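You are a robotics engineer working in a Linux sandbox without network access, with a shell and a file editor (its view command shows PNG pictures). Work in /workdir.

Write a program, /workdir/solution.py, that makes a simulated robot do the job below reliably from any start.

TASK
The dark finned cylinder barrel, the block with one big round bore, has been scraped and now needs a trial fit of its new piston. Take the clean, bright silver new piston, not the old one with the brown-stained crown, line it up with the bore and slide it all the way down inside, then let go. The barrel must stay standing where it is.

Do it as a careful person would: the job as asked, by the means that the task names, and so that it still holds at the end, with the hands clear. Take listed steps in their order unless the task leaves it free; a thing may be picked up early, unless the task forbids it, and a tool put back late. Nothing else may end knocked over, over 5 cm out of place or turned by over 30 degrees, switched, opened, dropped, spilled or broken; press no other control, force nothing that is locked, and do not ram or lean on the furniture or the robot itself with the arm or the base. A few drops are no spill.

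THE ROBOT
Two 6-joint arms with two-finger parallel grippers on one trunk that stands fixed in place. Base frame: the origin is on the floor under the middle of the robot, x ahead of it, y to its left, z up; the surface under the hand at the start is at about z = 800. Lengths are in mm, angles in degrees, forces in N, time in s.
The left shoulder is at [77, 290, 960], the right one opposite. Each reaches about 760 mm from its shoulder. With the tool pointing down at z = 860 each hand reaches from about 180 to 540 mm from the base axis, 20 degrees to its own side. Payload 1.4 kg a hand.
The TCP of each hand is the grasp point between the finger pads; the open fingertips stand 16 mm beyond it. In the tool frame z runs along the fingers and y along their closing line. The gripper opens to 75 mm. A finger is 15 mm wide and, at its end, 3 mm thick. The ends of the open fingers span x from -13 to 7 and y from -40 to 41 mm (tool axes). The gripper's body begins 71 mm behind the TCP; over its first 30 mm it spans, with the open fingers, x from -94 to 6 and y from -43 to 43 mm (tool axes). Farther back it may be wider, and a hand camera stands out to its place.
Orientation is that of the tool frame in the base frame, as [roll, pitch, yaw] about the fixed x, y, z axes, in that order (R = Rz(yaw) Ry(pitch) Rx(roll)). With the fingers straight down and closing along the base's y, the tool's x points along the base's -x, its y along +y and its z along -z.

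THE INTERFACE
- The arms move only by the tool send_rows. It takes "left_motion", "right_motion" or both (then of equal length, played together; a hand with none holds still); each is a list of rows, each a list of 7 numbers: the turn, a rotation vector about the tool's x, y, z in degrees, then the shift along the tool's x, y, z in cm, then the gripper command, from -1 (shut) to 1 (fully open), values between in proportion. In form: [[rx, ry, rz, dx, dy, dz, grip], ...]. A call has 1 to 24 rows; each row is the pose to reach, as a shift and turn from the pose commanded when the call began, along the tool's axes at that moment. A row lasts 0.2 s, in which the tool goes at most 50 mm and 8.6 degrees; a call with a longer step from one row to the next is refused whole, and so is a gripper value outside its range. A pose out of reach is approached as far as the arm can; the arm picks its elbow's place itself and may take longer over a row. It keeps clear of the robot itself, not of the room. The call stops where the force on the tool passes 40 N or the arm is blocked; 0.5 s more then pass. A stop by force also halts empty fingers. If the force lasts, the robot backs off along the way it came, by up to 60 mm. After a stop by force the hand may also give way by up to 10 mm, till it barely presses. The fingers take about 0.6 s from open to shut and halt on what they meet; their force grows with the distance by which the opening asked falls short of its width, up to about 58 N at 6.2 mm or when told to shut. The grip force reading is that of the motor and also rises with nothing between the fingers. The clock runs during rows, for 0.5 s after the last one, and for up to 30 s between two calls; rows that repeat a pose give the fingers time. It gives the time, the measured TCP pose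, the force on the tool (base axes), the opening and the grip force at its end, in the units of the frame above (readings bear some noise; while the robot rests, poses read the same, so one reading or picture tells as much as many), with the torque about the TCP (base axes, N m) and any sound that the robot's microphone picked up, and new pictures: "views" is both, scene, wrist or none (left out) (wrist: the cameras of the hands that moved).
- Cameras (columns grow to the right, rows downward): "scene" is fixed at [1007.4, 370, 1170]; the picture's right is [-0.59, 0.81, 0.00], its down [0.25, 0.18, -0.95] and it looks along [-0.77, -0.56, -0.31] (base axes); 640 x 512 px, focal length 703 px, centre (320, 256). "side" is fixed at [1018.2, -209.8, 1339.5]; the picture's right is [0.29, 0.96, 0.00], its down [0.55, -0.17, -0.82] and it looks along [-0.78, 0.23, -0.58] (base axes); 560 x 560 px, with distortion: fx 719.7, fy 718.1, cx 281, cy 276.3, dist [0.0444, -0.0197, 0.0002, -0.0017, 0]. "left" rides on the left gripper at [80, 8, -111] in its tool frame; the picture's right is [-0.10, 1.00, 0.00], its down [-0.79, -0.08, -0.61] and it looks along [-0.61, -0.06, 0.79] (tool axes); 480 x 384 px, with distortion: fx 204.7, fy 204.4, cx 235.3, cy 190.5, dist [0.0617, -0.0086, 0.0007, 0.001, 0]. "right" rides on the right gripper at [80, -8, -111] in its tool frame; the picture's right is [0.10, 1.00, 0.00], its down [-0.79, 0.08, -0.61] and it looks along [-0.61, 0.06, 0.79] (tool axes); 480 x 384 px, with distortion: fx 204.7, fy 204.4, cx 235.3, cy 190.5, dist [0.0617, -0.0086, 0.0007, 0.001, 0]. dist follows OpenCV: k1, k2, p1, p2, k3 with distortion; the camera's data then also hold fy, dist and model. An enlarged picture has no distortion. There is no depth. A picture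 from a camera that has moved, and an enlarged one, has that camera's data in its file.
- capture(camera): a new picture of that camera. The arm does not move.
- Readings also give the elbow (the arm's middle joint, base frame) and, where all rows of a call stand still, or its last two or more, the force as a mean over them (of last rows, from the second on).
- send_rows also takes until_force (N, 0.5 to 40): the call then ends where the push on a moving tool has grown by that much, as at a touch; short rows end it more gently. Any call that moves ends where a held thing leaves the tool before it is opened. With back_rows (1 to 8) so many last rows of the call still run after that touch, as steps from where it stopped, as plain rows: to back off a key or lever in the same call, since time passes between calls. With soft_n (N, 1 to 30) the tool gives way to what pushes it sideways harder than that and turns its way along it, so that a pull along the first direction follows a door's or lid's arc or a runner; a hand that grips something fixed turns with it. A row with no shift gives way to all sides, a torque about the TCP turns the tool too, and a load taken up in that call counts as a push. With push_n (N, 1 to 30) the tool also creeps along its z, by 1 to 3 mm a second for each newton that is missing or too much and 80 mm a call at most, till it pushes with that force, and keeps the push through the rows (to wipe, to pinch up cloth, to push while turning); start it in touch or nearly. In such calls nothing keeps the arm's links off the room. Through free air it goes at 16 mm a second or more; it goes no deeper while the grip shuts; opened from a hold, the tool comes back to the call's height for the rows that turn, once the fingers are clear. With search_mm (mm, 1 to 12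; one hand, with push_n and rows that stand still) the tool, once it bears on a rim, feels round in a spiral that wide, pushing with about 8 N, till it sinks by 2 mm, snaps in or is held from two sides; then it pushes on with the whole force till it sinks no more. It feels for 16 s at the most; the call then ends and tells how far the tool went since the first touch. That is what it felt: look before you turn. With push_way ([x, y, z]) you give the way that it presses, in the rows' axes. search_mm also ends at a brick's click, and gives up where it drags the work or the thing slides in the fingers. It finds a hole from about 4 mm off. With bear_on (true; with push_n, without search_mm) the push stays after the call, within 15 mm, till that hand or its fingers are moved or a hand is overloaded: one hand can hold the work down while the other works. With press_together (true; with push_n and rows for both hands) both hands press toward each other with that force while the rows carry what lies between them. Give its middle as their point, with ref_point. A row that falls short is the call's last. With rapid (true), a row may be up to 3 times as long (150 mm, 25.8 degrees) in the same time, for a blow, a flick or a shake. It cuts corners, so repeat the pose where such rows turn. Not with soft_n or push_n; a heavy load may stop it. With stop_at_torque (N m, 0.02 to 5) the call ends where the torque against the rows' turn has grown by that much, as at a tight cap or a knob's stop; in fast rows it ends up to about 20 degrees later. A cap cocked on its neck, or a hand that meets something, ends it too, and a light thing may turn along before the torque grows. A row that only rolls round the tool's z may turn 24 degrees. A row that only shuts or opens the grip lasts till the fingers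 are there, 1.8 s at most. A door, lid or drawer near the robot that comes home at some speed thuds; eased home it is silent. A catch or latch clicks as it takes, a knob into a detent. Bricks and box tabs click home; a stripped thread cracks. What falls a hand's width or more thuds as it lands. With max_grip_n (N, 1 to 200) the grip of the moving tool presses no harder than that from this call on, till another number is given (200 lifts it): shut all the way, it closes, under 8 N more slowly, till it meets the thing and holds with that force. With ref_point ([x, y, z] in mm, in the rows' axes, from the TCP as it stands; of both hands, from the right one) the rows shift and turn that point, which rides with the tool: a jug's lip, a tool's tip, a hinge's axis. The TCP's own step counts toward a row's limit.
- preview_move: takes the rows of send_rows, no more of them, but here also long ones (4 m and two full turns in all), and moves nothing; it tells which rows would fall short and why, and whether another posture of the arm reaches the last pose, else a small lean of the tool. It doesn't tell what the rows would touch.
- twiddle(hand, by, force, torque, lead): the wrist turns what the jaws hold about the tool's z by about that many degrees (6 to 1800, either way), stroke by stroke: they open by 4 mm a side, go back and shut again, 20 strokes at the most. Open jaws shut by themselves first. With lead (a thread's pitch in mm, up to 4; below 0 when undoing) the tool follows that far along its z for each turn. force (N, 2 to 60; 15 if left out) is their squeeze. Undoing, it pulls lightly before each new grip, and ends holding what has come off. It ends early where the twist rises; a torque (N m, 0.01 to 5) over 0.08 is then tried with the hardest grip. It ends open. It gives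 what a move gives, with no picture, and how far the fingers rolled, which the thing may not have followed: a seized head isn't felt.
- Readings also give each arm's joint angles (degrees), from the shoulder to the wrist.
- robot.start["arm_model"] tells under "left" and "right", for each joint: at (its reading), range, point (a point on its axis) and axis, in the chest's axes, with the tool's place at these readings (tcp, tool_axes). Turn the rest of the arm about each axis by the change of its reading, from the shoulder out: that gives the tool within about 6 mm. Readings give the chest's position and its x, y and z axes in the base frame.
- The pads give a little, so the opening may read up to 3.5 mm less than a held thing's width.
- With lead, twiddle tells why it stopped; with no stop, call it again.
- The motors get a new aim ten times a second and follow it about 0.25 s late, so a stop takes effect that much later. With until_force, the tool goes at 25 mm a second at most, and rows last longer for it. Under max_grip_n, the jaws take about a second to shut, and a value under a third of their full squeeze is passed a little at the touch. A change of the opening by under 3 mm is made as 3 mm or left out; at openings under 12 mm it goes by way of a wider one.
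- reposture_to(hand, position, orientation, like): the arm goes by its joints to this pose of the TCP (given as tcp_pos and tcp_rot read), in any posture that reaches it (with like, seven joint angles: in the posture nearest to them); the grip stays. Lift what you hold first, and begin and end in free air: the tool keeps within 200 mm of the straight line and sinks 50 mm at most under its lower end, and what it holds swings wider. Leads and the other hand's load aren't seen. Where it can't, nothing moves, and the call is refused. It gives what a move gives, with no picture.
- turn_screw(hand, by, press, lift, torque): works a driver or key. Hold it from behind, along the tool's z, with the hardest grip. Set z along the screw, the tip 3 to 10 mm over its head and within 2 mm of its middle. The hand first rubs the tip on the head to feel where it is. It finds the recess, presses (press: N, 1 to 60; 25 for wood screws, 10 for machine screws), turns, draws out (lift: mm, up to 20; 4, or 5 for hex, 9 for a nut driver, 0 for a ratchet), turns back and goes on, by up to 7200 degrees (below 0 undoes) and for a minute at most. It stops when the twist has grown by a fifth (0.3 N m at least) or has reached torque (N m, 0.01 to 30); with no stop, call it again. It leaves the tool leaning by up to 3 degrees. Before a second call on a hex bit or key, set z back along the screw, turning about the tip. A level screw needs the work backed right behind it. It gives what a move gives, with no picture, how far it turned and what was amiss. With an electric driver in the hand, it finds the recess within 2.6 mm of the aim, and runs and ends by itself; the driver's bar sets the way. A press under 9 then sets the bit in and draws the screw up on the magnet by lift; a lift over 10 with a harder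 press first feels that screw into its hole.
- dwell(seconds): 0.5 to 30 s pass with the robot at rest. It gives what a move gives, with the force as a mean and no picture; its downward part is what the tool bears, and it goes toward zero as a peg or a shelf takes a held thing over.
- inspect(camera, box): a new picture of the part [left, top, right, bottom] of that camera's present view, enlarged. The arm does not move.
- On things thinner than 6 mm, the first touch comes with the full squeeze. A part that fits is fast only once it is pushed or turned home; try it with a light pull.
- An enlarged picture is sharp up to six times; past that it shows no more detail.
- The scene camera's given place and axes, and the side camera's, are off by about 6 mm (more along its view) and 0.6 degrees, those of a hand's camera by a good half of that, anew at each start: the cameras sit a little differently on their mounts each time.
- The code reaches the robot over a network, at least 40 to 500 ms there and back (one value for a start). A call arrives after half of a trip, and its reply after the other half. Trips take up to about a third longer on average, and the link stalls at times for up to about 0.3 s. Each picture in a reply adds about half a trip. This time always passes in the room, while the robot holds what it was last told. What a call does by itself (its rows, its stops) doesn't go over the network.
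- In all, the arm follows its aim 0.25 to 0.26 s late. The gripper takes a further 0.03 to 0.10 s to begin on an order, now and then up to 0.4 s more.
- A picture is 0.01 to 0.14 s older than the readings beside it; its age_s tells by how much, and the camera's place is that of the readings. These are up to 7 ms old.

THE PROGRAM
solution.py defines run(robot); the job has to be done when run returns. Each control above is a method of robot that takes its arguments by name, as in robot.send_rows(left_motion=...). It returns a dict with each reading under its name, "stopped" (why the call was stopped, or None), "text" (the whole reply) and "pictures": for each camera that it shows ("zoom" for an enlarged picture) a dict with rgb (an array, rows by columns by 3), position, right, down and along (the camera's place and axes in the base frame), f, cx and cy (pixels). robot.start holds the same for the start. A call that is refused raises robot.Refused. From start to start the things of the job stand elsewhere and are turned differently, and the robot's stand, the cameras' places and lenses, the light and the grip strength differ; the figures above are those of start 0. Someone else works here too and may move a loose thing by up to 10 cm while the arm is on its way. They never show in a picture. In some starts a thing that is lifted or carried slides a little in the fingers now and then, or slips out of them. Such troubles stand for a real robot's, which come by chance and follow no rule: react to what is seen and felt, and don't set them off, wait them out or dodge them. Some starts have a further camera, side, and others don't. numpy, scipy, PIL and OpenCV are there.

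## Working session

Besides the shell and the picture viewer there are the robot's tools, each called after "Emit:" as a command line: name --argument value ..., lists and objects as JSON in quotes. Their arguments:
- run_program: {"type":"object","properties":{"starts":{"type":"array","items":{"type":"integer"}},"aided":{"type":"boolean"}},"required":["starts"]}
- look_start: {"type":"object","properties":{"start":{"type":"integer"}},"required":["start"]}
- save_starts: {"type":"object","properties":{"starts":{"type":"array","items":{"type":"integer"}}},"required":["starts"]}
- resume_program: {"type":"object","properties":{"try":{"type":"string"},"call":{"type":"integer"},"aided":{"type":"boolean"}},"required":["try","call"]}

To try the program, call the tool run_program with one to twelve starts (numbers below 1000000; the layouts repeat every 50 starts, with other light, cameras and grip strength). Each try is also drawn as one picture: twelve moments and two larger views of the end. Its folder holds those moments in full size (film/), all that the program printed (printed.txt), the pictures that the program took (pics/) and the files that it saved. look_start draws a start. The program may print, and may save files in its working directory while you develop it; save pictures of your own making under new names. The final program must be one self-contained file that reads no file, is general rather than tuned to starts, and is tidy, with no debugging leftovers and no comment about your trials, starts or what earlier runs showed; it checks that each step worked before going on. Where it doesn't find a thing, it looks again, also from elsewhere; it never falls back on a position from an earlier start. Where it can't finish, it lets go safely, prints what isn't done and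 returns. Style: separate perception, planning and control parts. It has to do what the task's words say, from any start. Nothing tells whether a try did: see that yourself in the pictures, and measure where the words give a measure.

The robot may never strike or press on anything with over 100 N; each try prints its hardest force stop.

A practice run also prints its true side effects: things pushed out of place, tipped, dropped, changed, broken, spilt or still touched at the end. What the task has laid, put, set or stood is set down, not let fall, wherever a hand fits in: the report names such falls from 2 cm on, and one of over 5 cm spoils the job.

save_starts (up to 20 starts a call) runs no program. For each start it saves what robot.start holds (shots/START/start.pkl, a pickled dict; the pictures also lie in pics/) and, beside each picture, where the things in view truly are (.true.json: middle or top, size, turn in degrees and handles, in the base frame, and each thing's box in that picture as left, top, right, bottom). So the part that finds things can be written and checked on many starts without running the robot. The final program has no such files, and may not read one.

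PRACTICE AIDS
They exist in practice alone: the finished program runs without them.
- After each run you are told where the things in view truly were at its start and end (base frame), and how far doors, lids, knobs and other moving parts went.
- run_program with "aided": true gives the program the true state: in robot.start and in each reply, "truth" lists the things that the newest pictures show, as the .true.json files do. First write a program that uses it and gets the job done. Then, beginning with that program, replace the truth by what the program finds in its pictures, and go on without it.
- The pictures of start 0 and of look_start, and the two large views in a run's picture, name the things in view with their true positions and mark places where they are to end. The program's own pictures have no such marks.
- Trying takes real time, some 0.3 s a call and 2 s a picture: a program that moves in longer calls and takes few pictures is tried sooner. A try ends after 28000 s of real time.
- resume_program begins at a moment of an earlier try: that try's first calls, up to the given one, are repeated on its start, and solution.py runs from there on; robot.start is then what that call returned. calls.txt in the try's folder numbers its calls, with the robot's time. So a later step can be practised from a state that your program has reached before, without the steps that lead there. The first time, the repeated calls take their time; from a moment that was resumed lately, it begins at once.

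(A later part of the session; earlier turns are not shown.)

```bash
cd /workdir && cat src/30_hand.py
```

```text
# ------------------------------------------------------------------- control

OPENING = 75.0
RELEASE_OPENING = 57.0                      # any wider, and the fingers would meet the dowels
HELD_OPENINGS = (44.0, 53.0)
GRIP_FORCE = 35.0
JOINT_STIFFNESS = np.radians([80.0, 80.0, 80.0, 10.0, 10.0, 10.0]) * 1000   # N mm a degree
JOINT_STICKING = np.array([0.25, 0.85, -0.75, 0.6, -0.3, 0.3])              # degrees
STRETCHED_ELBOW = 38.0                      # bent less, the arm is near the end of its reach
STRAIGHT_ELBOW = 22.0                       # bent less, it may fold the wrong way
STILL = np.zeros(6)


class Setback(Exception):
    """A step did not work."""


class Slip(Setback):
    """The piston has left the fingers."""


class FixedCamera:
    def __init__(self, robot, name):
        self.robot, self.name = robot, name
        self.view = View(robot.start["pictures"][name])

    def picture(self):
        self.view = View(self.robot.capture(camera=self.name)["pictures"][self.name])
        return self.view

    def close_up(self, point, span):
        box = self.view.box_round(point, span)
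        return View(self.robot.inspect(camera=self.name, box=box)["pictures"]["zoom"])


class Hand:
    """One arm with its gripper and camera.

    A move is a shift and a turn (a rotation vector) in base axes, six numbers in all.
    The tool truly leans some degrees from where it is read, and hangs higher or lower. `lean` and
    `sag` hold what the camera has shown of that; `pos` and `rot` are corrected by them. `held` is
    the piston in tool axes while the fingers have it.
    """

    def __init__(self, robot, name):
        self.robot, self.name = robot, name
        self.side = 1 if name == "left" else -1
        self.model = ArmModel(robot.start, name)
        self.lean, self.sag = np.eye(3), np.zeros(3)
        self.grip = 1.0
        self.held = None
        self.read(robot.start)
        self.aim_pos, self.aim_rot = self.pos, self.read_rot
        camera = View(robot.start["pictures"][name])
        self.given_eye = (camera.eye - self.pos) @ self.rot
        self.camera = camera.placed(self.given_eye, camera.axes @ self.rot)
        self.camera_quality = 0.0

    @property
    def rot(self):
        return self.read_rot @ self.lean

    @property
    def lag(self):
        """The move from where the tool is to where it is told to be."""
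        return np.r_[self.aim_pos - self.pos, turn_vector(self.aim_rot @ self.read_rot.T)]

    @property
    def hold(self):
        """How far under the held piston's crown the fingertips reach."""
        return (self.held.centre - TIP_CORNER) @ self.held.axis

    def to_tool(self, thing):
        return Round((thing.centre - self.pos) @ self.rot, thing.axis @ self.rot, thing.quality)

    def from_tool(self, thing):
        return Round(self.pos + self.rot @ thing.centre, self.rot @ thing.axis, thing.quality)

    def way_to(self, pos, rot):
        return np.r_[pos - self.pos, turn_vector(rot @ self.rot.T)]

    def bend_at(self, pos, rot):
        """How far the elbow would be bent at that pose; 0 if it is out of reach."""
        model_pos, model_rot, _ = self.model.forward(self.angles)
        return self.model.elbow_bend(model_pos + pos - self.pos, rot @ self.rot.T @ model_rot)

    def within_reach(self, pos, rot, bend):
        """That place, drawn back as far as it takes for the elbow to keep that bend."""
        for back in np.r_[0:16, 16:81:4]:
            place = pos - back * heading(rot)
            if self.bend_at(place, rot) > bend:
                break
        return place

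    def turn_about(self, point, turn):
        return np.r_[(turn_matrix(turn) - np.eye(3)) @ (self.pos - point), turn]

    def give(self, force):
        """How far the aim must lie beyond a touch for the soft joints to press with that force."""
        slopes = self.model.forward(self.angles)[2]
        return slopes @ (np.degrees(force @ slopes[:3]) / JOINT_STIFFNESS)

    # Moving

    def read(self, reply):
        self.pos = reply[self.name + "_tcp_pos"] + self.sag
        self.read_rot = Rotation.from_euler("xyz", reply[self.name + "_tcp_rot"],
                                            degrees=True).as_matrix()
        self.angles = np.array(reply[self.name + "_joint angles"])[self.model.joints]
        self.opening = reply[self.name + "_opening"]

    def send(self, moves, **options):
        """Plays moves from the present aim, one to a row."""
        rows = [[*(move[3:] @ self.aim_rot), *(move[:3] @ self.aim_rot / 10), self.grip]
                for move in moves]
        reply = self.robot.send_rows(**{self.name + "_motion": np.array(rows).tolist()}, **options)
        self.aim_pos = self.aim_pos + moves[-1][:3]
        self.aim_rot = turn_matrix(moves[-1][3:]) @ self.aim_rot
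        self.read(reply)
        if reply["stopped"] or "out of reach" in reply["text"]:
            self.aim_pos, self.aim_rot = self.pos, self.read_rot
        if self.held is not None and self.opening < HELD_OPENINGS[0]:
            self.held = None
            raise Slip("the piston has slipped out of the fingers")
        if reply["stopped"]:
            raise Setback(f"the {self.name} arm was stopped: {reply['stopped']}")

    def move_by(self, move, stride=12.0):
        """Eases in and out and ends at rest; `stride` is the mean mm to a row."""
        length = max(np.linalg.norm(move[:3]), 6 * np.linalg.norm(move[3:]))
        pieces = int(length // 600) + 1
        shares = np.linspace(0, 1, min(int(length / pieces / stride) + 2, 22) + 1)[1:]
        for _ in range(pieces):
            self.send(np.outer(np.r_[shares ** 2 * (3 - 2 * shares), 1, 1], move / pieces))

    def travel(self, pos, rot, stride=22.0):
        self.move_by(self.way_to(pos, rot), stride)
        if np.linalg.norm(pos - self.pos) > 60:
            raise Setback(f"the {self.name} arm has not got to where it was sent")

    def settle(self, pos, rot, tolerance):
        """Corrects by the readings till the tool is there."""
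        for _ in range(3):
            way = self.way_to(pos, rot)
            if np.linalg.norm(way[:3]) < tolerance and np.linalg.norm(way[3:]) < 1.0:
                break
            self.move_by(way)

    def tremble_by(self, move, strengths, swing=STILL):
        """Aims that far from where the tool is, trembling so that the joints don't stick.

        `strengths` gives the tremor of each row; `swing` is done once to either side meanwhile.
        """
        turn = turn_vector(turn_matrix(move[3:]) @ self.read_rot @ self.aim_rot.T)
        goal = np.r_[self.pos + move[:3] - self.aim_pos, turn]
        rows = np.arange(1, len(strengths) + 1)
        ramp = np.clip(np.linalg.norm(goal[:3]) / 6, 3, len(rows) - 2)
        tremor = self.model.forward(self.angles)[2] @ JOINT_STICKING
        moves = (np.outer(np.minimum(rows / ramp, 1), goal)
                 - np.outer((-1.0) ** rows * strengths, tremor)
                 + np.outer(np.sin(2 * np.pi * rows / (len(rows) + 1)), swing))
        self.send([*moves, goal, goal])

    def set_opening(self, opening):
        self.held = None
        self.grip = 2 * opening / OPENING - 1
        self.send([STILL] * 2, max_grip_n=GRIP_FORCE)

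    def rise(self):
        """Up to the height at which nothing on the bench is in the way."""
        for _ in range(4):
            if self.pos[2] > TRAVEL_Z - 25:
                return
            top = self.within_reach(at_travel_height(self.pos), self.rot, STRETCHED_ELBOW)
            self.travel(top, self.rot, stride=18.0)
        raise Setback(f"the {self.name} hand does not rise")

    def park(self):
        rest = np.array([250.0, self.side * 420.0, 1010.0])
        if np.linalg.norm(self.pos - rest) > 40:
            self.rise()
            self.travel(rest, tool_rot(0, 20), stride=30.0)

    # Looking

    def mounted(self, view):
        return view.placed(self.pos + self.rot @ self.camera.eye, self.camera.axes @ self.rot.T)

    def steady_view(self, take):
        """Takes a picture, anew if the arm was still moving, and updates the readings by it."""
        for _ in range(3):
            view, before = View(take()), self.pos
            self.read_rot = Rotation.from_matrix(view.axes.T @ self.camera.axes).as_matrix()
            self.pos = view.eye - self.read_rot @ self.given_eye + self.sag
            if np.linalg.norm(self.pos - before) < 1.6:
                break
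            self.read(self.robot.dwell(seconds=0.5))
        return self.mounted(view)

    def picture(self):
        return self.steady_view(lambda: self.robot.capture(camera=self.name)["pictures"][self.name])

    def close_up(self, point, span):
        box = self.mounted(self.camera).box_round(point, span)
        if box is None:
            return self.picture()
        return self.steady_view(
            lambda: self.robot.inspect(camera=self.name, box=box)["pictures"]["zoom"])

    def calibrate_camera(self):
        """Corrects the camera's place on the hand by where it sees the open fingertips."""
        if self.camera_quality < FAIR_FIT:
            view = self.close_up(self.pos + self.rot @ TIP_CORNER, 95)
            tcp = find_fingers(view, self.pos, self.rot, self.opening)
            if tcp.quality > max(self.camera_quality, 0.25):
                self.camera.eye = self.camera.eye - (tcp.centre - self.pos) @ self.rot
                self.camera_quality = tcp.quality

    def level_by(self, upright, height):
        """Corrects lean and sag by a thing known to be upright at that height; gives its place."""
        seen = self.to_tool(upright)
        self.lean = self.read_rot.T @ turn_matrix(turn_between(upright.axis, UP)) @ self.rot
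        shift = (height - self.from_tool(seen).centre[2]) * UP
        self.sag, self.pos, self.aim_pos = self.sag + shift, self.pos + shift, self.aim_pos + shift
        return self.from_tool(seen)

    def see_standing_piston(self, guess, spread, sway):
        """On the bench it is upright and serves to level the hand; on the barrel it may lean."""
        view = self.close_up(guess.centre - PISTON_HEIGHT / 2 * UP, 70 + 2 * spread)
        piston = find_new_piston(view, guess, spread, sway)
        if piston.quality < FAIR_FIT:
            raise Setback("the piston is not where it was seen")
        return self.level_by(piston, CROWN_Z) if guess.centre[2] < DECK_Z else piston

    def see_bore(self, mouth):
        """The bore's mouth, or the guess where it can't be made out; and whether it is clear."""
        view = self.close_up(mouth, 100)
        bore = find_bore(view, Round(mouth, UP), 20, 4)
        if bore.quality < FAIR_FIT or np.linalg.norm(bore.centre - mouth) > 25:
            return mouth, False
        return self.level_by(bore, DECK_Z).centre, mouth_is_clear(view, bore)

    def see_held(self, view=None):
        """Measures how the piston sits in the fingers; None if it can't be made out."""
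        for spread, sway in ((6, 3), (12, 8), (20, 16)):
            guess = self.from_tool(self.held)
            if view is None or spread > 6:
                view = self.close_up(guess.centre - PISTON_HEIGHT / 2 * UP, 70 + 2 * spread)
            piston = find_piston(view, self.from_tool(self.held), spread, sway)
            if piston.quality > (GOOD_FIT if spread == 6 else FAIR_FIT):
                self.held = self.to_tool(piston)
                return piston
        return None
```

```bash
cd /workdir && cat src/40_job.py
```

```text
SETTLING = np.linspace(2.0, 0.5, 10)                # tremors: to come to rest in free air,
TOUCHING = np.r_[np.full(5, 1.3), 0.9, 0.6]         # to land on something,
RUBBING = np.r_[np.full(12, 1.2), 0.85, 0.55]       # and to work the skirt into the mouth
LANDING = np.array([-3.0, 0.0, 0.0])                # here the skirt's low edge dips in
BEYOND = np.array([2.5, 0.0, 0.0])                  # this holds it against the far wall
LEAST_HOLD = 6.0                                    # in a shallower grip the piston swivels
ENTERED_DEPTH = 2.5
GUIDED_DEPTH = 9.0                                  # from here on the bore keeps it upright
RELEASE_DEPTH = 16.0                                # the fingertips are nearly on the deck
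POKE_SPOTS = [np.array([x, y, 0.0]) for x, y in ((10, 0), (4, 11), (4, -11), (-3, 0), (14, 0))]
POKE_DEPTH = 29.0                                   # the fingers' edge is nearly on the rim


class Guide:
    """Fine moves of the held piston's foot round a target.

    Offsets are (ahead, left, up) as the fingers point; a tilt leans the crown ahead.
    """

    def __init__(self, hand, target):
        self.hand, self.target = hand, target
        ahead = heading(hand.rot)
        self.frame = np.array([ahead, np.cross(UP, ahead), UP])
        hand.tremble_by(hand.lag, SETTLING)
        self.lag = hand.lag

    @property
    def piston(self):
        return self.hand.from_tool(self.hand.held)

    @property
    def offset(self):
        return self.frame @ (self.piston.foot - self.target)

    def move(self, offset, tilt, strengths, load=0.0, twist=0.0):
        """`load` presses the piston down there; `twist` wrings it about its axis on the way."""
        hand, piston = self.hand, self.piston
        axis = unit(UP + np.tan(np.radians(tilt)) * self.frame[0])
        move = hand.turn_about(piston.foot, turn_between(piston.axis, axis))
        move[:3] += (offset - self.offset) @ self.frame
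        hand.tremble_by(move + self.lag + hand.give(-load * UP), strengths,
                        hand.turn_about(piston.foot, twist * UP))

    def hover(self, offset, tilt):
        """A move in free air, which also shows how far the arm lags here."""
        self.move(offset, tilt, SETTLING)
        self.lag = (self.lag + 2 * self.hand.lag) / 3

    def set_down(self):
        self.hover(25 * UP, 0)
        self.hand.see_held()
        self.hover(10 * UP, 0)
        for _ in range(8):
            height = self.offset[2]
            self.move(min(height - 3, 3) * UP, 0, TOUCHING, load=0.3)
            if height < 8 and height - self.offset[2] < 1.0:
                return


class Fitting(Guide):
    """Works the held piston into the bore, whose mouth is the target."""

    @property
    def depth(self):
        return -self.offset[2]

    def both_in_view(self, margin):
        """A close-up of piston and bore, and the piston in it."""
        crown = self.piston.centre
        view = self.hand.close_up((crown + self.target) / 2 - 4 * UP,
                                  np.linalg.norm(crown - self.target) + 45 + 2 * margin)
        piston = self.hand.see_held(view)
        if piston is None:
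            raise Setback("the piston cannot be made out in the fingers")
        if self.hand.hold < LEAST_HOLD:
            raise Setback("the piston has slid too far down in the fingers")
        return view, piston

    def sight_bore(self, spread, sway):
        """Finds the bore, from higher up if the piston hides it, and levels the hand by it."""
        for rise, quality in ((0, GOOD_FIT), (25, GOOD_FIT), (25, FAIR_FIT)):
            if rise:
                self.hover(self.offset + [10, 0, rise], ENTRY_TILT)
            view, piston = self.both_in_view(spread + rise / 2)
            bore = find_bore(view, Round(self.target, UP), spread + rise / 2, sway, piston)
            if bore.quality > quality:
                self.target = self.hand.level_by(bore, DECK_Z).centre
                return
        raise Setback("the bore is not where it was seen")

    def line_up(self):
        """Brings the skirt, slightly tilted, to just over its landing place."""
        self.hover(LANDING + (HOVER_GAP + 8) * UP, ENTRY_TILT)
        self.sight_bore(8, 3)
        for gap, tolerance in ((HOVER_GAP - 5, 0.0), (9, 1.5), (8, 2.0), (8, 2.5), (8, 3.0)):
            self.hover(LANDING + gap * UP, ENTRY_TILT)
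            view, piston = self.both_in_view(3)
            bore = follow_bore(view, Round(self.target, UP), piston)
            if bore.quality > FAIR_FIT:
                self.target = bore.centre
                if np.linalg.norm((self.offset - LANDING)[:2]) < tolerance:
                    return True
        return False

    def enter(self):
        """Dips the skirt's low edge into the mouth and wrings it along to the far wall."""
        self.move(LANDING, ENTRY_TILT + 0.2, TOUCHING, load=0.9)
        for stroke in range(6):
            if self.depth > ENTERED_DEPTH:
                break
            on_far_rim = self.offset[0] > 0.8
            self.move(LANDING if on_far_rim else BEYOND, ENTRY_TILT - (0 if on_far_rim else 0.7),
                      RUBBING, load=min(1.3 + 0.2 * stroke, 2.0), twist=4.0 * (-1) ** stroke)
        return self.depth > ENTERED_DEPTH

    def slide(self):
        """Sets the piston upright and slides it down as far as the fingers can follow."""
        stalls = 0
        while self.depth < RELEASE_DEPTH - 2 and stalls < 3:
            depth = self.depth
            self.move(self.offset - 2 * UP, 0, TOUCHING, load=0.5 + 0.4 * stalls,
                      twist=1.5 * stalls)
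            stalls += self.depth - depth < 1.0
        return self.depth > GUIDED_DEPTH

    def withdraw(self):
        self.move(self.offset * [1, 1, 0] + 12 * UP, 0, RUBBING)

    def insert(self):
        self.sight_bore(45, 5)
        for _ in range(5):
            if self.line_up() and self.enter() and self.slide():
                self.hand.tremble_by(self.lag, TOUCHING / 2)
                return
            self.withdraw()
        raise Setback("the piston does not go into the bore")


class Poking(Guide):
    """Pushes down a piston that hangs in the bore; the shut fingertips stand in for its foot."""

    def __init__(self, hand, mouth):
        axis = UP @ hand.rot
        self.fingertips = Round(TIP_CORNER + PISTON_HEIGHT * axis, axis)
        super().__init__(hand, mouth)

    @property
    def piston(self):
        return self.hand.from_tool(self.fingertips)

    def push(self, spot):
        self.hover(spot + 36 * UP, 0)
        stalls = 0
        while self.offset[2] > -POKE_DEPTH and stalls < 3:
            height = self.offset[2]
            self.move(spot + (height - 8) * UP, 0, RUBBING, load=0.3 + 0.8 * stalls)
            stalls += height - self.offset[2] < 2.0
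        self.move(spot + 30 * UP, 0, RUBBING)


class Job:
    """The steps of the job. A step says whether it has worked, or raises a Setback."""

    def __init__(self, robot):
        self.mishaps = (Setback, robot.Refused)
        self.hands = {name: Hand(robot, name) for name in ("left", "right")}
        self.cameras = [FixedCamera(robot, name) for name in ("side", "scene")
                        if name in robot.start["pictures"]]
        self.reserve = 5.0      # how far past the piston a hand must reach
        self.stand = None       # where a held piston can be stood on the bench
        self.fitting = None

    def locate(self, sought):
        """Looks with the fixed cameras, then with each hand's from over the bench's edge."""
        for camera in self.cameras:
            found = sought.seek(camera, 2)
            if found is not None:
                return sought.grounded(found, camera.view.eye)
        for hand in self.hands.values():
            self.take_hand(hand.name).travel(np.array([330.0, hand.side * 130.0, 1030.0]),
                                             tool_rot(-10 * hand.side, 35))
            found = sought.seek(hand, 7, rises=(-30.0, 0.0, 30.0))
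            if found is not None:
                return hand.level_by(found, sought.height).centre
        return None

    def take_hand(self, name):
        """That hand, raised, with the other out of its way."""
        for hand in self.hands.values():
            if hand.name != name:
                hand.park()
        self.hands[name].rise()
        return self.hands[name]

    def approach(self, crown, bore):
        """Brings a hand near the piston, planning anew till its camera agrees on the place."""
        models = {name: hand.model for name, hand in self.hands.items()}
        for _ in range(3):
            plan = plan_job(models, crown, bore, self.cameras[0].view, self.reserve)
            if np.isinf(plan.cost):
                raise Setback("the piston or the barrel is out of reach")
            self.hands[plan.hand].calibrate_camera()
            hand = self.take_hand(plan.hand)
            hand.travel(*plan.lookout(crown))
            hand.calibrate_camera()
            piston = hand.see_standing_piston(Round(crown, UP), 45, 7)
            if np.linalg.norm(flat(piston.centre - crown)) < 25:
                return plan, hand, piston
            crown = flat(piston.centre) + CROWN_Z * UP
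        raise Setback("the piston's place is in doubt")

    def pick(self, hand, rot, piston, shortfall=Plan.shortfall):
        """Closes in on the piston look by look, grips it and lifts it a little."""
        goal = grip_pos(piston.centre, rot, piston.axis)
        for share, spread in ((1.0, 20), (0.35, 8), (0, 8), (0, 8), (0, 8), (0, 8)):
            hand.settle(goal + share * standoff(rot), rot, 1.5 + 6 * share)
            piston = hand.see_standing_piston(piston, spread, 3)
            full_grip = grip_pos(piston.centre, rot, piston.axis)
            goal = hand.within_reach(full_grip, rot, STRAIGHT_ELBOW)
            if share == 0 and np.linalg.norm(goal - hand.pos) < 2.5:
                break
        else:
            raise Setback("the hand does not come to rest at the piston")
        if np.linalg.norm(full_grip - goal) > shortfall:
            self.reserve += 8.0
            raise Setback("the fingers do not reach round the piston")
        seen = hand.to_tool(piston)
        hand.set_opening(0)
        if not HELD_OPENINGS[0] < hand.opening < HELD_OPENINGS[1]:
            hand.set_opening(OPENING)
            raise Setback("the fingers have missed the piston")
        hand.held = seen
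        hand.travel(hand.pos + 0.6 * standoff(rot), rot, stride=10.0)

    def carry(self, hand, place, tilt):
        """Takes the piston, with that tilt, to high over a place."""
        hand.rise()
        hand.see_held()
        rot = tool_rot(hand.model.azimuth(place), 0)
        ahead = -rot[:, 0]
        swing = turn_between(heading(hand.rot), ahead)
        rot = turn_matrix(swing) @ hand.rot
        axis = unit(UP + np.tan(np.radians(tilt)) * ahead)
        rot = turn_matrix(turn_between(rot @ hand.held.axis, axis)) @ rot
        hand.travel(at_travel_height(place - rot @ hand.held.foot), rot, stride=18.0)

    def stand_piston(self, hand, spot):
        if np.linalg.norm(hand.from_tool(hand.held).foot - spot) > 60:
            self.carry(hand, spot, 0)
        Guide(hand, spot).set_down()

    def fit_piston(self, hand, bore):
        """Slides the piston in and lets go."""
        self.carry(hand, bore, ENTRY_TILT)
        self.fitting = Fitting(hand, bore)
        try:
            self.fitting.insert()
        except Slip as slip:
            print(f"Setback: {slip}.")
            return self.follow_slip(hand, self.fitting.target)
        hand.set_opening(RELEASE_OPENING)
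        return True

    def follow_slip(self, hand, mouth):
        """Says whether a lost piston has gone into the bore; picks it up if it lies on the rim."""
        hand.rise()
        hand.set_opening(OPENING)
        piston = find_piston_on(hand.close_up(mouth, 140), mouth)
        if piston.quality < FAIR_FIT or piston.foot[2] < DECK_Z - GUIDED_DEPTH:
            return self.locate(NEW_PISTON) is None
        self.stand = relay_spots(self.cameras[0].view, mouth)[0]
        self.pick(hand, turn_matrix(turn_between(UP, piston.axis) / 2) @ hand.rot, piston)
        return False

    def put_in(self):
        """One go at taking the new piston to the bore."""
        if any(hand.held is not None for hand in self.hands.values()):
            raise Setback("the piston has not been put down")
        bore, crown = self.locate(BORE), self.locate(NEW_PISTON)
        if bore is None or crown is None:
            raise Setback(f"{(BORE if bore is None else NEW_PISTON).name} is nowhere to be seen")
        plan, hand, piston = self.approach(crown, bore)
        self.stand = piston.foot if plan.relay is None else plan.relay
        if plan.relay is None and grip_depth(plan.rot) < GRIP_DEPTH:
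            self.stand = relay_spots(self.cameras[0].view, bore)[0]
        self.pick(hand, plan.rot, piston, plan.shortfall)
        return plan.relay is None and self.fit_piston(hand, bore)

    def see_home(self, spot):
        """Looks down the bore. A piston that hangs there is pushed at that spot of its crown."""
        hand, mouth = self.fitting.hand, self.fitting.target
        hand.rise()
        hand.travel(*peering_pose(hand.model, mouth))
        mouth, clear = hand.see_bore(mouth)
        if not clear:
            hand.set_opening(0)
            hand.travel(at_travel_height(mouth), poking_rot(hand.model, mouth))
            Poking(hand, hand.see_bore(mouth)[0]).push(spot)
        return clear

    def let_go(self):
        """Stands a held piston on the bench and takes both hands out of the way."""
        for hand in self.hands.values():
            if hand.held is not None:
                self.stand_piston(hand, self.stand)
                hand.set_opening(OPENING)
            hand.park()
            if hand.grip < 1:
                hand.set_opening(OPENING)
        return True

    def works(self, step, *arguments):
        try:
            return step(*arguments)
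        except self.mishaps as mishap:
            print(f"Setback: {mishap}.")
            return False

    def clear_hands(self):
        return any(self.works(self.let_go) for _ in range(3))


def run(robot):
    job = Job(robot)
    for _ in range(10):
        if job.works(job.put_in):
            break
        job.clear_hands()
    else:
        print("Not done: the new piston is not in the bore.")
        return
    home = any(job.works(job.see_home, spot) for spot in 2 * POKE_SPOTS)
    clear = job.clear_hands()
    if not home:
        print("Not done: the new piston has not been seen to go all the way down the bore.")
    if not clear:
        print("Not done: the hands are not clear.")
    if home and clear:
        print("Done: the new piston is down in the bore, and the hands are clear.")
```

```bash
cd /workdir && cat src/10_perception.py
```

```text
# ---------------------------------------------------------------- perception

class View:
    """A picture together with its camera."""

    def __init__(self, picture):
        self.rgb = np.asarray(picture["rgb"], np.float32)
        self.eye = np.array(picture["position"], float)
        self.axes = np.array([picture[k] for k in ("right", "down", "along")], float)
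        self.focal = np.array([picture["f"], picture.get("fy", picture["f"])], float)
        self.middle = np.array([picture["cx"], picture["cy"]], float)
        self.lens = np.array(picture.get("dist", np.zeros(5)), float)
        self.size = np.array(self.rgb.shape[1::-1])

    def project(self, points):
        """Pixels of points; those behind or far beside the camera land outside the picture."""
        local = (points - self.eye) @ self.axes.T
        depth = np.maximum(local[..., 2], 1e-3)
        x, y = np.clip(local[..., 0] / depth, -2, 2), np.clip(local[..., 1] / depth, -2, 2)
        if self.lens.any():
            k1, k2, p1, p2, k3 = self.lens
            r2 = x * x + y * y
            gain = 1 + r2 * (k1 + r2 * (k2 + r2 * k3))
            x, y = (x * gain + 2 * p1 * x * y + p2 * (r2 + 2 * x * x),
                    y * gain + 2 * p2 * x * y + p1 * (r2 + 2 * y * y))
        return np.stack([x, y], -1) * self.focal + self.middle

    def shows(self, pixels):
        return np.all((pixels >= 1) & (pixels <= self.size - 2), axis=-1)

    def scale_at(self, point):
        """Pixels to a mm."""
        return self.focal[0] / np.maximum((point - self.eye) @ self.axes[2], 1.0)

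    def placed(self, eye, axes):
        """The same picture and lens with the camera at another place."""
        view = copy.copy(self)
        view.eye, view.axes = eye, axes
        return view

    def box_round(self, point, span):
        """The part of the picture that shows `span` mm round a point, or None."""
        middle = self.project(point)
        if not self.shows(middle):
            return None
        half = np.minimum(self.size / 2, self.size / self.size[1] * span / 2 * self.scale_at(point))
        middle = np.clip(middle, half, self.size - half)
        return [int(round(v)) for v in (*(middle - half), *(middle + half))]


def sample(image, pixels):
    pixels = pixels.astype(np.float32)
    return cv2.remap(image, pixels, None, cv2.INTER_LINEAR, borderMode=cv2.BORDER_REPLICATE)


def lookup(image, pixels, *layer):
    columns = np.clip(np.rint(pixels[..., 0]), 0, image.shape[1] - 1).astype(int)
    rows = np.clip(np.rint(pixels[..., 1]), 0, image.shape[0] - 1).astype(int)
    return image[(rows, columns, *layer)]


def curve_normals(pixels):
    tangent = np.gradient(pixels, axis=-2) + 1e-9
    return unit(tangent[..., ::-1] * [-1, 1])


@dataclass
class Round:
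    """The piston (by the middle of its crown) or the bore (by the middle of its mouth)."""
    centre: np.ndarray
    axis: np.ndarray
    quality: float = 0.0

    @property
    def foot(self):
        """The middle of the piston's lower end."""
        return self.centre - PISTON_HEIGHT * self.axis

    def facing(self, eye):
        """Two directions across the axis, the first toward the eye, and the eye's distance."""
        toward = eye - self.centre
        toward = toward - (toward @ self.axis)[..., None] * self.axis
        return unit(toward), np.cross(self.axis, unit(toward)), np.linalg.norm(toward, axis=-1)

    def points(self, eye, angles, depths, radius):
        """Points on a cylinder round the axis; angle 0 (radians) faces the eye."""
        front, side, _ = self.facing(eye)
        angles, depths = np.broadcast_arrays(angles, depths)
        ring = (np.cos(angles)[..., None] * front[..., None, :]
                + np.sin(angles)[..., None] * side[..., None, :])
        return self.centre[..., None, :] + radius * ring - depths[..., None] * self.axis

    def nudged(self, step, eye):
        front, side, _ = self.facing(eye)
        axis = unit(self.axis + np.radians(step[3]) * front + np.radians(step[4]) * side)
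        return Round(self.centre + step[:3], axis)


def piston_outline(piston, eye, density, rings=RING_DEPTHS):
    """The piston's visible curves, as (kind, weight in the quality, points)."""
    def arc(start, end, depth, radius=PISTON_RADIUS):
        count = max(3, int(abs(end - start) * radius * density))
        return piston.points(eye, np.linspace(start, end, count), depth, radius)

    limb = np.arccos(PISTON_RADIUS / np.maximum(piston.facing(eye)[2], 26.0))[..., None]
    height = unit(eye - np.mean(np.atleast_2d(piston.centre), axis=0)) @ piston.axis
    flank = np.linspace(5.0, NOTCH_DEPTH - 1, max(3, int(36 * density)))
    curves = [("edge", 1.0, piston.points(eye, side * limb, flank, PISTON_RADIUS))
              for side in (-1, 1)]
    curves.append(("edge", 1.0, arc(-1.3, 1.3, 0.0, CROWN_RADIUS)))
    if height > 0.2:
        curves.append(("edge", 1.0, arc(1.5, 2 * np.pi - 1.5, 0.0, CROWN_RADIUS)))
    curves += [("edge", 0.5, arc(-1.25, 1.25, depth)) for depth in (NOTCH_DEPTH, PISTON_HEIGHT)]
    curves += [("line", 1.0, arc(-1.25, 1.25, depth)) for depth in rings]
    return curves


def plain_piston_outline(piston, eye, density):
    """The rings help to know the piston, but their glints would skew a fine fit."""
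    return piston_outline(piston, eye, density, rings=())


def bore_outline(bore, eye, density):
    angles = np.linspace(-np.pi, np.pi, int(240 * density), endpoint=False)
    return [("rim", 1.0, bore.points(eye, angles, 0.0, BORE_RADIUS))]


def finger_outline(rot, opening):
    """The outline of the fingertips as their own camera sees it, for a TCP given as a Round."""
    def outline(tcp, eye, density):
        curves = []
        for side in (-1, 1):
            for start, end in FINGER_EDGES:
                count = max(3, int(1.5 * density * np.linalg.norm(np.subtract(end, start))))
                edge = (np.linspace(start, end, count) + [0, opening / 2, 0]) * [1, side, 1]
                curves.append(("rim", 1.0, tcp.centre[..., None, :] + edge[::side] @ rot.T))
        return curves
    return outline


def piston_mask(view, piston, margin=1.0):
    """Nonzero where the piston hides what lies behind it."""
    angles = np.linspace(-np.pi, np.pi, 60)
    ends = [piston.points(view.eye, angles, depth, PISTON_RADIUS + margin)
            for depth in (-margin, PISTON_HEIGHT + margin)]
    hull = cv2.convexHull(np.rint(view.project(np.vstack(ends))).astype(np.int32))
    return cv2.fillConvexPoly(np.zeros(view.rgb.shape[:2], np.uint8), hull, 1)


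def match_curve(view, image, kind, points, reach, hidden):
    """Seeks a curve in the picture, within `reach` mm to either side of where it is expected.

    Gives its pixels, normals, the offsets found (px) and how clear each is (0 to 1).
    """
    pixels = view.project(points)
    normals = curve_normals(pixels)
    scale = float(np.mean(view.scale_at(points)))
    step = max(0.5, reach * scale / 12)
    half = max(1, round((1.1 * scale if kind == "line" else max(1.0, 0.3 * scale)) / step))
    count = int(np.ceil(reach * scale / step)) + 1
    offsets = np.arange(-count - half, count + half + 1) * step
    profile = sample(image, pixels[:, None] + offsets[:, None] * normals[:, None])
    profile = uniform_filter1d(profile, 3 if kind == "rim" else 5, axis=0, mode="nearest")
    inner, between, outer = profile[:, :-2 * half], profile[:, half:-half], profile[:, 2 * half:]
    level = (inner + outer).mean(-1) / 2
    if kind == "line":
        response = (np.minimum(inner, outer) + (inner + outer) / 2 - 2 * between).mean(-1) / 2
        clarity = response / (0.06 * level + 2)
    elif kind == "rim":
        response = (outer - inner).mean(-1)
        clarity = response / (0.5 * level + 4)
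    else:
        response = np.sqrt(((outer - inner) ** 2).mean(-1))
        clarity = response / (0.06 * level + 2)
    offsets = offsets[half:-half]
    peak = (response[:, 1:-1] >= response[:, :-2]) & (response[:, 1:-1] > response[:, 2:])
    clarity = np.where(peak, np.maximum(clarity[:, 1:-1], 0), 0)
    nearness = np.exp(-0.5 * (offsets[1:-1] / (0.7 * reach * scale)) ** 2)
    best = np.argmax(np.sqrt(clarity) * nearness, axis=1)
    rows = np.arange(len(best))
    before, at, after = (response[rows, best + k] for k in range(3))
    shift = 0.5 * (before - after) / np.minimum(before - 2 * at + after, -1e-6)
    clarity = clarity[rows, best] ** 2
    seen = view.shows(pixels)
    if hidden is not None:
        seen &= lookup(hidden, pixels) == 0
    return (pixels, normals, offsets[best + 1] + step * np.clip(shift, -1, 1),
            clarity / (1 + clarity), seen)


def fit(view, outline, guess, hidden=None, sway=6.0, slack=100.0,
        reaches=(3, 3, 2, 2, 1.4, 1.0, 0.7, 0.7)):
    """Draws a guess onto the edges in the picture.

    `sway` is how far the guess's axis may be off, `slack` how far its centre.
    """
    scale = view.scale_at(guess.centre)
    image = cv2.GaussianBlur(view.rgb, (0, 0), max(0.6, 0.18 * scale))
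    pose = guess
    for reach in reaches:
        curves = outline(pose, view.eye, 0.8)
        matches = [match_curve(view, image, kind, points, max(reach, 1.5 / scale), hidden)
                   for kind, _, points in curves]
        pixels, normals, offsets, clarity, seen = map(np.concatenate, zip(*matches))
        slopes = []
        for step in np.eye(5) * 0.01:
            moved = outline(pose.nudged(step, view.eye), view.eye, 0.8)
            moved = np.concatenate([points for _, _, points in moved])
            if len(moved) != len(pixels):
                return Round(pose.centre, pose.axis)
            slopes.append(((view.project(moved) - pixels) * normals).sum(1) / 0.01)
        slopes, misses = np.array(slopes).T / scale, offsets / scale
        front, side, _ = pose.facing(view.eye)
        lean = np.degrees([(guess.axis - pose.axis) @ front, (guess.axis - pose.axis) @ side])
        spread = max(0.3 * reach, 0.5 / scale)
        damping = np.diag((3 * spread / np.array([slack] * 3 + [sway] * 2)) ** 2)
        pull = damping @ np.r_[guess.centre - pose.centre, lean]
        step = np.zeros(5)
        for width in (3, 2, 1, 1, 1):
            weights = seen * clarity / (1 + ((misses - slopes @ step) / width / spread) ** 2) ** 2
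            step = np.linalg.solve(slopes.T * weights @ slopes + damping,
                                   slopes.T * weights @ misses + pull)
        pose = pose.nudged(step, view.eye)
        if not 0.6 < view.scale_at(pose.centre) / scale < 1.6:
            return Round(guess.centre, guess.axis)
    share = seen * np.concatenate([np.full(len(points), weight) for _, weight, points in curves])
    agreement = clarity * np.exp(-0.5 * ((misses - slopes @ step) / spread) ** 2)
    pose.quality = float(agreement @ (share > 0) / max(share.sum(), 0.3 * len(share)))
    return pose


def edge_maps(view, scale, tolerance):
    """How clear an edge runs near each pixel, for 16 directions of rising brightness."""
    grey = cv2.GaussianBlur(view.rgb.mean(2), (0, 0), max(0.6, 0.35 * scale))
    gy, gx = np.gradient(grey * max(1.0, 0.6 * scale))
    contrast = np.hypot(gx, gy) / (0.03 * grey + 1.5)
    strength = contrast ** 2 / (1 + contrast ** 2)
    direction = np.arctan2(gy, gx)
    width = 2 * max(1, round(tolerance * scale)) + 1
    disc = cv2.getStructuringElement(cv2.MORPH_ELLIPSE, (width, width))
    layers = [strength * np.maximum(np.cos(direction - k * np.pi / 8), 0) ** 8 for k in range(16)]
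    layers = [cv2.blur(cv2.dilate(layer.astype(np.float32), disc), (3, 3)) for layer in layers]
    return grey, np.stack(layers, -1)


def edge_support(view, maps, kind, points):
    """For each of many placings of a curve, how well the edges run along it."""
    pixels = view.project(points)
    normals = curve_normals(pixels)
    way = np.rint(np.arctan2(normals[..., 1], normals[..., 0]) * 8 / np.pi).astype(int)
    along, against, left, right = (lookup(maps, pixels, (way + k) % 16) for k in (0, 8, 4, 12))
    if kind == "edge":
        along = np.maximum(along, against)
    elif kind == "line":
        along = (along + against) / 2
    elif kind == "rim":
        along = along - 0.3 * against
    return (along - 0.5 * np.maximum(left, right)) * view.shows(pixels), pixels


def piston_colours(view, piston):
    """The colours of the crown and of the skirt."""
    crown = piston.points(view.eye, np.linspace(-1.5, 1.5, 8), 0.0, 12.0)
    skirt = piston.points(view.eye, np.tile(np.linspace(-1.1, 1.1, 6), 2),
                          np.repeat([16.0, 28.0], 6), PISTON_RADIUS)
    return [np.median(lookup(view.rgb, view.project(points)), axis=-2) for points in (crown, skirt)]


def crown_looks_stained(view, piston):
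    """A stained crown is darker and browner than the skirt, whatever the light."""
    crown, skirt = piston_colours(view, piston)
    red, _, blue = (crown + 1) / (skirt + 1)
    in_sight = unit(view.eye - piston.centre) @ piston.axis > 0.25
    return in_sight and blue < max(0.7, 0.85 * red)


def mouth_is_clear(view, bore):
    """A crown that hangs in the bore shines behind the near rim; a seated one is out of sight."""
    grey = view.rgb.mean(2)
    arcs = [bore.points(view.eye, middle + np.linspace(-0.55, 0.55, 15), 0.0, 20.0)
            for middle in (0.0, np.pi)]
    near, far = np.median(lookup(grey, view.project(np.array(arcs))), axis=1)
    level = np.percentile(grey, 70)
    return bore.quality > FAIR_FIT and far < 0.45 * level and near < 1.5 * far + 0.05 * level


def clutter(view, spot):
    """How strong the edges are round a spot on the bench; bare bench gives little."""
    angles = np.linspace(-np.pi, np.pi, 120)
    pixels = view.project(np.stack([Round(spot, UP).points(view.eye, angles, 0.0, radius)
                                    for radius in np.arange(5.0, 60.0, 3.0)]))
    grey = sample(cv2.GaussianBlur(view.rgb.mean(2), (0, 0), 1.0), pixels)
    unseen = 1 - view.shows(pixels).mean()
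    return unseen + np.percentile(np.abs(np.diff(grey, axis=0)), 98) / (np.median(grey) + 1)


def piston_scores(view, grey, maps, placings):
    curves = piston_outline(placings, view.eye, 0.16)
    weights = (1.5, 1.5) + tuple(weight for _, weight, _ in curves[2:])
    support = sum(weight * edge_support(view, maps, kind, points)[0].mean(1)
                  for weight, (kind, _, points) in zip(weights, curves)) / sum(weights)
    for colour in piston_colours(view, placings):
        brightness = colour.mean(1) / np.percentile(grey, 70)
        tint = np.ptp(colour, axis=1) / (colour.max(1) + 1)
        support -= np.maximum(0.5 - brightness, 0) + np.maximum(tint - 0.25, 0)
    return support


def bore_scores(view, grey, maps, placings, hidden=None):
    (kind, _, points), = bore_outline(placings, view.eye, 0.15)
    support, pixels = edge_support(view, maps, kind, points)
    angles = np.linspace(-np.pi, np.pi, 16, endpoint=False)
    inside = view.project(placings.points(view.eye, angles, 0.0, np.tile([[19.0], [9.0]], (8, 1))))
    light = np.clip(4 * lookup(grey, inside) / np.percentile(grey, 70) - 0.5, 0, 1)
    open_rim = 1.0 if hidden is None else lookup(hidden, pixels) == 0
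    open_inside = 1.0 if hidden is None else lookup(hidden, inside) == 0
    return (support * open_rim).mean(1) - (light * open_inside).mean(1)


class Placer:
    """Ranks many possible places of a thing by the edges in one picture."""

    def __init__(self, view, scores, near, tolerance):
        self.view, self.scores, self.tolerance = view, scores, tolerance
        self.grey, self.maps = edge_maps(view, float(view.scale_at(near)), tolerance)

    def best(self, centres, axis, count):
        """The best few centres, no two of them alike in the picture."""
        view = self.view
        centres = centres[view.shows(view.project(centres))]
        if not len(centres):
            return []
        values = np.concatenate([self.scores(view, self.grey, self.maps, Round(part, axis))
                                 for part in np.array_split(centres, len(centres) // 4000 + 1)])
        pixels, scales = view.project(centres), view.scale_at(centres)
        found = []
        while len(found) < count and np.isfinite(values.max()):
            k = np.argmax(values)
            found.append(Round(centres[k], axis, float(values[k])))
            alike = np.linalg.norm(pixels - pixels[k], axis=1) < 8 * self.tolerance * scales[k]
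            values[alike] = -np.inf
        return found


def bench_grid(height, step=2.5):
    x, y = np.meshgrid(np.arange(*WORK_X, step), np.arange(*WORK_Y, step))
    return np.column_stack([x.ravel(), y.ravel(), np.full(x.size, height)])


def sight_grid(view, centre, across, along, step=2.0, ratio=1.045):
    """Centres round a guess: `across` mm beside the line of sight, `along` mm on it."""
    distance = np.linalg.norm(centre - view.eye)
    sight = (centre - view.eye) / distance
    side = unit(np.cross(sight, view.axes[1]))
    offsets = np.arange(-across, across + step / 2, step)
    a, b = (v.reshape(-1, 1) for v in np.meshgrid(offsets, offsets))
    rays = unit(distance * sight + a * side + b * np.cross(sight, side))
    count = int(round(along / distance / (ratio - 1)))
    return np.concatenate([view.eye + rays * distance * ratio ** k
                           for k in range(-count, count + 1)])


def best_of(fits):
    return max(fits, key=lambda found: found.quality)


def find(view, outline, scores, guess, spread, sway, hidden=None):
    """The best fit near a guess, sought ever more widely till one is good."""
    best = fit(view, outline, guess, hidden, sway)
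    if best.quality > GOOD_FIT:
        return best
    placer = Placer(view, scores, guess.centre, 1.2)
    placings = placer.best(sight_grid(view, guess.centre, spread, spread), guess.axis, 3)
    best = best_of([best] + [fit(view, outline, placing, hidden, sway) for placing in placings])
    for placing in placings[:2]:
        if best.quality > GOOD_FIT:
            break
        nearby = sight_grid(view, placing.centre, 6, 0.06 * np.linalg.norm(guess.centre - view.eye))
        leans = [guess.nudged([0, 0, 0, a * sway, b * sway], view.eye).axis
                 for a in (-0.7, 0, 0.7) for b in (-0.7, 0, 0.7)]
        leaning = [found for axis in leans for found in placer.best(nearby, axis, 1)]
        leaning.sort(key=lambda found: -found.quality)
        best = best_of([best] + [fit(view, outline, found, hidden, sway) for found in leaning[:3]])
    return best


def find_piston(view, guess, spread, sway):
    best = find(view, piston_outline, piston_scores, guess, spread, sway)
    ring_pitch = np.mean(np.diff(RING_DEPTHS)) * best.axis
    if best.quality < GOOD_FIT:
        shifted = [Round(best.centre + k * ring_pitch, best.axis) for k in (-1, 1)]
        best = best_of([best] + [fit(view, piston_outline, each, sway=sway) for each in shifted])
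    fine = fit(view, plain_piston_outline, best, sway=sway, reaches=(1.4, 1.0, 0.7, 0.7, 0.5))
    return Round(fine.centre, fine.axis, best.quality)


def find_new_piston(view, guess, spread, sway):
    piston = find_piston(view, guess, spread, sway)
    return Round(piston.centre, piston.axis) if crown_looks_stained(view, piston) else piston


def find_piston_on(view, mouth):
    """A piston that rests askew on the bore's mouth. End on, the rim would pass for one."""
    placer = Placer(view, piston_scores, mouth, 1.2)
    leans = np.arange(-42.0, 43.0, 7.0)
    axes = turn_matrix([(a, b, 0) for a in leans for b in leans if np.hypot(a, b) < 45]) @ UP
    placings = []
    for axis in axes[axes @ unit(view.eye - mouth) < 0.75]:
        placings += placer.best(sight_grid(view, mouth + PISTON_HEIGHT * axis, 16, 16), axis, 1)
    placings.sort(key=lambda placing: -placing.quality)
    return best_of([find_piston(view, placing, 6, 4) for placing in placings[:3]])


def find_bore(view, guess, spread, sway, piston=None):
    """A piston may hide a part of the bore."""
    hidden = None if piston is None else piston_mask(view, piston)
    return find(view, bore_outline, lambda *args: bore_scores(*args, hidden), guess, spread, sway,
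                hidden)


def follow_bore(view, bore, piston):
    """A finer place for a known, upright bore of which the piston hides much."""
    return fit(view, bore_outline, Round(bore.centre, UP), piston_mask(view, piston), 0.2, 2.0)


def find_fingers(view, pos, rot, opening):
    """Where the TCP lies by the fingertips in the hand's own picture."""
    outline = finger_outline(rot, opening)

    def scores(view, grey, maps, placings):
        return np.mean([edge_support(view, maps, kind, points)[0].mean(1)
                        for kind, _, points in outline(placings, view.eye, 0.3)], axis=0)

    centres = sight_grid(view, pos, 14, 18, step=1.0, ratio=1.015)
    placings = Placer(view, scores, pos, 0.5).best(centres, rot[:, 2], 2)
    return best_of([fit(view, outline, placing, reaches=(2, 1.4, 1.0, 0.7, 0.7))
                    for placing in placings])


@dataclass
class Sought:
    """A thing to look for on the bench."""
    name: str
    height: float
    scores: Callable
    find: Callable

    def seek(self, camera, sway, rises=(0.0,)):
        """Ranks places in a whole picture and checks them in close-ups; None if none holds.

        `rises` are further heights to try, for a camera whose lean is not well known.
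        """
        view = camera.picture()
        grid = np.vstack([bench_grid(self.height + rise) for rise in rises])
        best = Round(grid.mean(0), UP)
        for placing in Placer(view, self.scores, best.centre, 1.5).best(grid, UP, 4):
            close_up = camera.close_up(placing.centre, 120)
            best = best_of([best, self.find(close_up, placing, 10, sway)])
            if best.quality > GOOD_FIT:
                break
        return best if best.quality > FAIR_FIT else None

    def grounded(self, found, eye):
        """Weighs the distance told by the thing's size against that told by its known height."""
        sight = unit(found.centre - eye)
        place = found.centre + sight[2] * sight * (self.height - found.centre[2])
        return flat(place) + self.height * UP


NEW_PISTON = Sought("the new piston", CROWN_Z, piston_scores, find_new_piston)
BORE = Sought("the barrel's bore", DECK_Z, bore_scores, find_bore)
```

```bash
cd /workdir && cat dev/trace.py; echo ------; cat dev/m36.py; echo -----; cat dev/m29.py; echo ----; cat dev/t25.py; ls; ls runs 2>/dev/null | tail -20
```

```text
# ======================= dev tracing (not part of the final program)
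import pickle,time,functools
np.set_printoptions(linewidth=200,suppress=True,precision=2)
SAVED=[]; T={'t':0}; ROBOT=[None]; NO_SIDE='half'
def fmt(t): return 'None' if t is None else f'{t.centre.round(1)} {np.degrees(t.axis[:2]).round(1)} q{t.quality:.2f}'
LOG=open('log.txt','w'); _print=print
def log(*a): _print(f"[{T['t']:.0f}]",*a,file=LOG,flush=True)
def print(*a): _print(*a); log(*a)
def keep(tag,view,**kw):
    SAVED.append(dict(tag=tag,rgb=view.rgb.astype(np.uint8),eye=view.eye,axes=view.axes,focal=view.focal,middle=view.middle,lens=view.lens,
        **{k:((v.centre,v.axis,v.quality) if isinstance(v,Round) else v) for k,v in kw.items()}))
def after(owner,name):
    def deco(f):
        g=owner[name] if isinstance(owner,dict) else getattr(owner,name)
        def w(*a,**k):
            t=time.process_time(); r=g(*a,**k); T['dt']=time.process_time()-t; f(r,*a,**k); return r
        owner.__setitem__(name,w) if isinstance(owner,dict) else setattr(owner,name,w)
    return deco
G=globals()
@after(G,'find_piston')
def _(r,view,guess,spread,sway):
    keep('piston',view,piston=r,guess=guess,spread=spread,sway=sway); log(f'  piston#{len(SAVED)-1}',fmt(r),'moved',(r.centre-guess.centre).round(1),'clean',not crown_looks_stained(view,r),f'el{unit(view.eye-r.centre)@r.axis:.2f}',f"{T['dt']:.1f}s")
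@after(G,'find_bore')
def _(r,view,guess,spread,sway,piston=None):
    keep('bore',view,bore=r,piston=piston,guess=guess,spread=spread,sway=sway); log(f'  bore#{len(SAVED)-1}',fmt(r),'moved',(r.centre-guess.centre).round(1),f"{T['dt']:.1f}s")
BORE.find=find_bore
@after(G,'follow_bore')
def _(r,view,guess,piston):
    keep('follow',view,bore=r,piston=piston); log(f'  follow#{len(SAVED)-1}',fmt(r),'moved',(r.centre-guess.centre).round(1))
@after(G,'find_fingers')
def _(r,view,pos,rot,opening): log('  fingers',((r.centre-pos)@rot).round(1),round(r.quality,2))
@after(G,'plan_job')
def _(r,models,crown,bore,view,reserve): log('PLAN',r,crown,bore,f"{T['dt']:.1f}s")
@after(G,'mouth_is_clear')
def _(r,view,bore): log('mouth clear',r,np.median(lookup(view.rgb.mean(2),view.project(np.array([bore.points(view.eye,m+np.linspace(-.6,.6,15),0.,19.) for m in(0,np.pi)]))),axis=1),np.percentile(view.rgb.mean(2),70))
@after(Job,'locate')
def _(r,job,sought): log('LOCATED',sought.name,r)
@after(Hand,'see_held')
def _(r,h,view=None): log('  held',r is not None,fmt(h.held),'open',h.opening)
@after(Hand,'travel')
def _(r,h,pos,rot,stride=0): log('  TRAVEL miss',np.linalg.norm(pos-h.pos).round(1),(h.pos-pos).round(1),'bend',round(h.angles[2]))
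@after(Hand,'within_reach')
def _(r,h,pos,rot,bend): log('  reach short',np.linalg.norm(pos-r).round(1),'off',(h.pos-r).round(1),'bend',round(h.angles[2]),f"{T['dt']:.2f}s")
@after(Hand,'level_by')
def _(r,h,u,z): log('  lean',turn_vector(h.lean).round(1),'sag',h.sag[2].round(1))
@after(Hand,'set_opening')
def _(r,h,o): log('opening',o,'->',h.opening,'at',h.pos)
@after(Guide,'move')
def _(r,g,offset,tilt,strengths,load=0,twist=0):
    log('MOVE to',np.round(offset,1),f't{tilt:.1f} F{load:.1f} w{twist:.0f} ->',g.offset.round(1),np.degrees(g.frame@g.piston.axis)[:2].round(1),'bend',round(g.hand.angles[2]))
_read=Hand.read
def read(self,reply):
    T['t']=reply['t']
    extra=[l for l in reply.get('text','').split('\n') if l and (not l.startswith(('left','right','chest','t:')) or ' hand ' in l)]
    if reply is not self.robot.start and (extra or reply.get('stopped')): log('   REPLY',reply.get('stopped'),extra,reply[self.name+'_tcp_pos'],reply[self.name+'_opening'])
    _read(self,reply)
Hand.read=read
_run=run
def run(robot):
    if NO_SIDE=='half' and int(robot.start['pictures']['scene']['position'][0])%2 or NO_SIDE is True: log('NO SIDE'); robot.start['pictures'].pop('side',None)
    try: _run(robot)
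    finally: pickle.dump(SAVED,open('views.pkl','wb'))
------
# resume with a piston wedged proud of the deck: regrip and rock
FAIR_FIT=0.33
def run(robot):
    robot.start['pictures']={c:robot.capture(camera=c)['pictures'][c] for c in ('left','right','scene')}
    job=Job(robot); hand=job.hands['right']; hand.grip=0.52
    mouth=np.array([492.3,131.,888.])
    hand.set_opening(75); hand.calibrate_camera()
    p=find_piston_on(hand.close_up(mouth,140),mouth); print('on',fmt(p))
    p=hand.level_by(p,918.); mouth=flat(p.centre)+DECK_Z*UP
    tr=Hand.travel; Hand.travel=lambda *a,**k:None
    job.pick(hand,tool_rot(hand.model.azimuth(mouth),56),p)
    Hand.travel=tr
    f=Fitting(hand,mouth); print('hold',hand.hold,'depth',f.depth)
    for sw in SWINGS:
        pis=f.piston
        move=hand.turn_about(pis.foot,turn_between(pis.axis,UP)); move[:3]+=-2*UP
        hand.tremble_by(move+f.lag+hand.give(-0.3*UP),RUBBING,hand.turn_about(pis.foot,np.array(sw,float)@f.frame))
        print(sw,f.offset.round(1),np.degrees(f.frame@f.piston.axis)[:2].round(1))
        if f.depth>14: break
    hand.set_opening(57); job.clear_hands()
    pickle.dump(SAVED,open('views.pkl','wb'))
-----
# squirt the piston out to about r=TARGET, then run the job
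_r3=run
def setup(job):
    job.clear_hands(); crown=job.locate(NEW_PISTON)
    hand=job.take_hand('right' if crown[1]<0 else 'left')
    rot=tool_rot(hand.model.azimuth(crown),65); h=heading(rot)
    hand.travel(at_travel_height(crown+3*standoff(rot)),rot); hand.calibrate_camera()
    p=hand.see_standing_piston(Round(crown,UP),45,7)
    r=lambda: float(np.hypot(p.centre[0]-77,p.centre[1]-290*hand.side))
    hand.settle(p.centre-70*h+45*UP-rot@TIP_CORNER,rot,3); p=hand.see_standing_piston(p,45,3)
    hand.set_opening(20)
    hand.settle(p.centre-40*h-6*UP-rot@TIP_CORNER,rot,2); p=hand.see_standing_piston(p,20,3)
    for _ in range(12):
        if r()>716: break
        hand.move_by(np.r_[min(15,720-r())*h,0,0,0],3); p=hand.see_standing_piston(p,20,3); print('r',r())
    hand.move_by(np.r_[-40*h+20*UP,0,0,0]); hand.set_opening(75); job.clear_hands(); return True
def run(robot):
    job=Job(robot); any(job.works(setup,job) for _ in range(3))
    for name,hand in job.hands.items():
        hand.sag=np.zeros(3); hand.lean=np.eye(3); hand.read(robot.dwell(seconds=.5))
    G['Job']=lambda robot:job
    _r3(robot)
----
import glob,re,numpy as np
rows=[]
for f in sorted(glob.glob('runs/0[4-9]*/log.txt')):
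    L=open(f).read().split('\n')
    held=None; moves=[]; n_enter=0
    for i,l in enumerate(L):
        m=re.search(r'held (?:True |False )?\[(.*?)\] \[(.*?)\]',l)
        if m:
            c=np.array(m.group(1).split(),float); a=np.radians(np.array(m.group(2).split(),float)); a=np.r_[a,-np.sqrt(max(0,1-a@a))]
            held=((c-[5.3,0,16])@a, np.degrees(np.arccos(-a[2])))
        m=re.search(r'MOVE to \[.*?\] t([\d.]+) F([\d.]+) w(-?\d+) -> \[(.*?)\]',l)
        if m:
            moves.append((float(m.group(1)),float(m.group(2)),float(m.group(4).split()[2])))
            n_enter+= m.group(1)=='3.2'
        if 'opening 57.0' in l:
            rest='\n'.join(L[i:]); 
            pokes=len(re.findall(r'opening 0 -> [01]\.',rest))
            sl=[]
            for t,F,z in moves[::-1]:
                if t!=0: break
                sl.append(z)
            rows.append((f.split('/')[1],held[0],held[1],n_enter,sl[::-1],pokes,'Done' in rest))
            break
rows.sort(key=lambda r:r[1])
for r in rows:
    if r[1]<9 or r[5] or r[4][-1]>-14 or r[3]>1: print(f'{r[0]:14} grip {r[1]:5.1f} tilt {r[2]:3.0f} tries {r[3]} pokes {r[5]} {r[6]}',r[4])
print(len(rows), np.percentile([r[1] for r in rows],[5,10,25,50,75,95]).round(1))
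dev
old
pics
runs
shots
solution.py
src
start0
067_start87
067_start90
067_start93
067_start97
068_start83
069_start28
069_start33
069_start39
069_start55
069_start74
069_start75
069_start76
069_start83
070_start75
071_start75
072_start75
073_start75
074_start75
075_start75
076_start75
```

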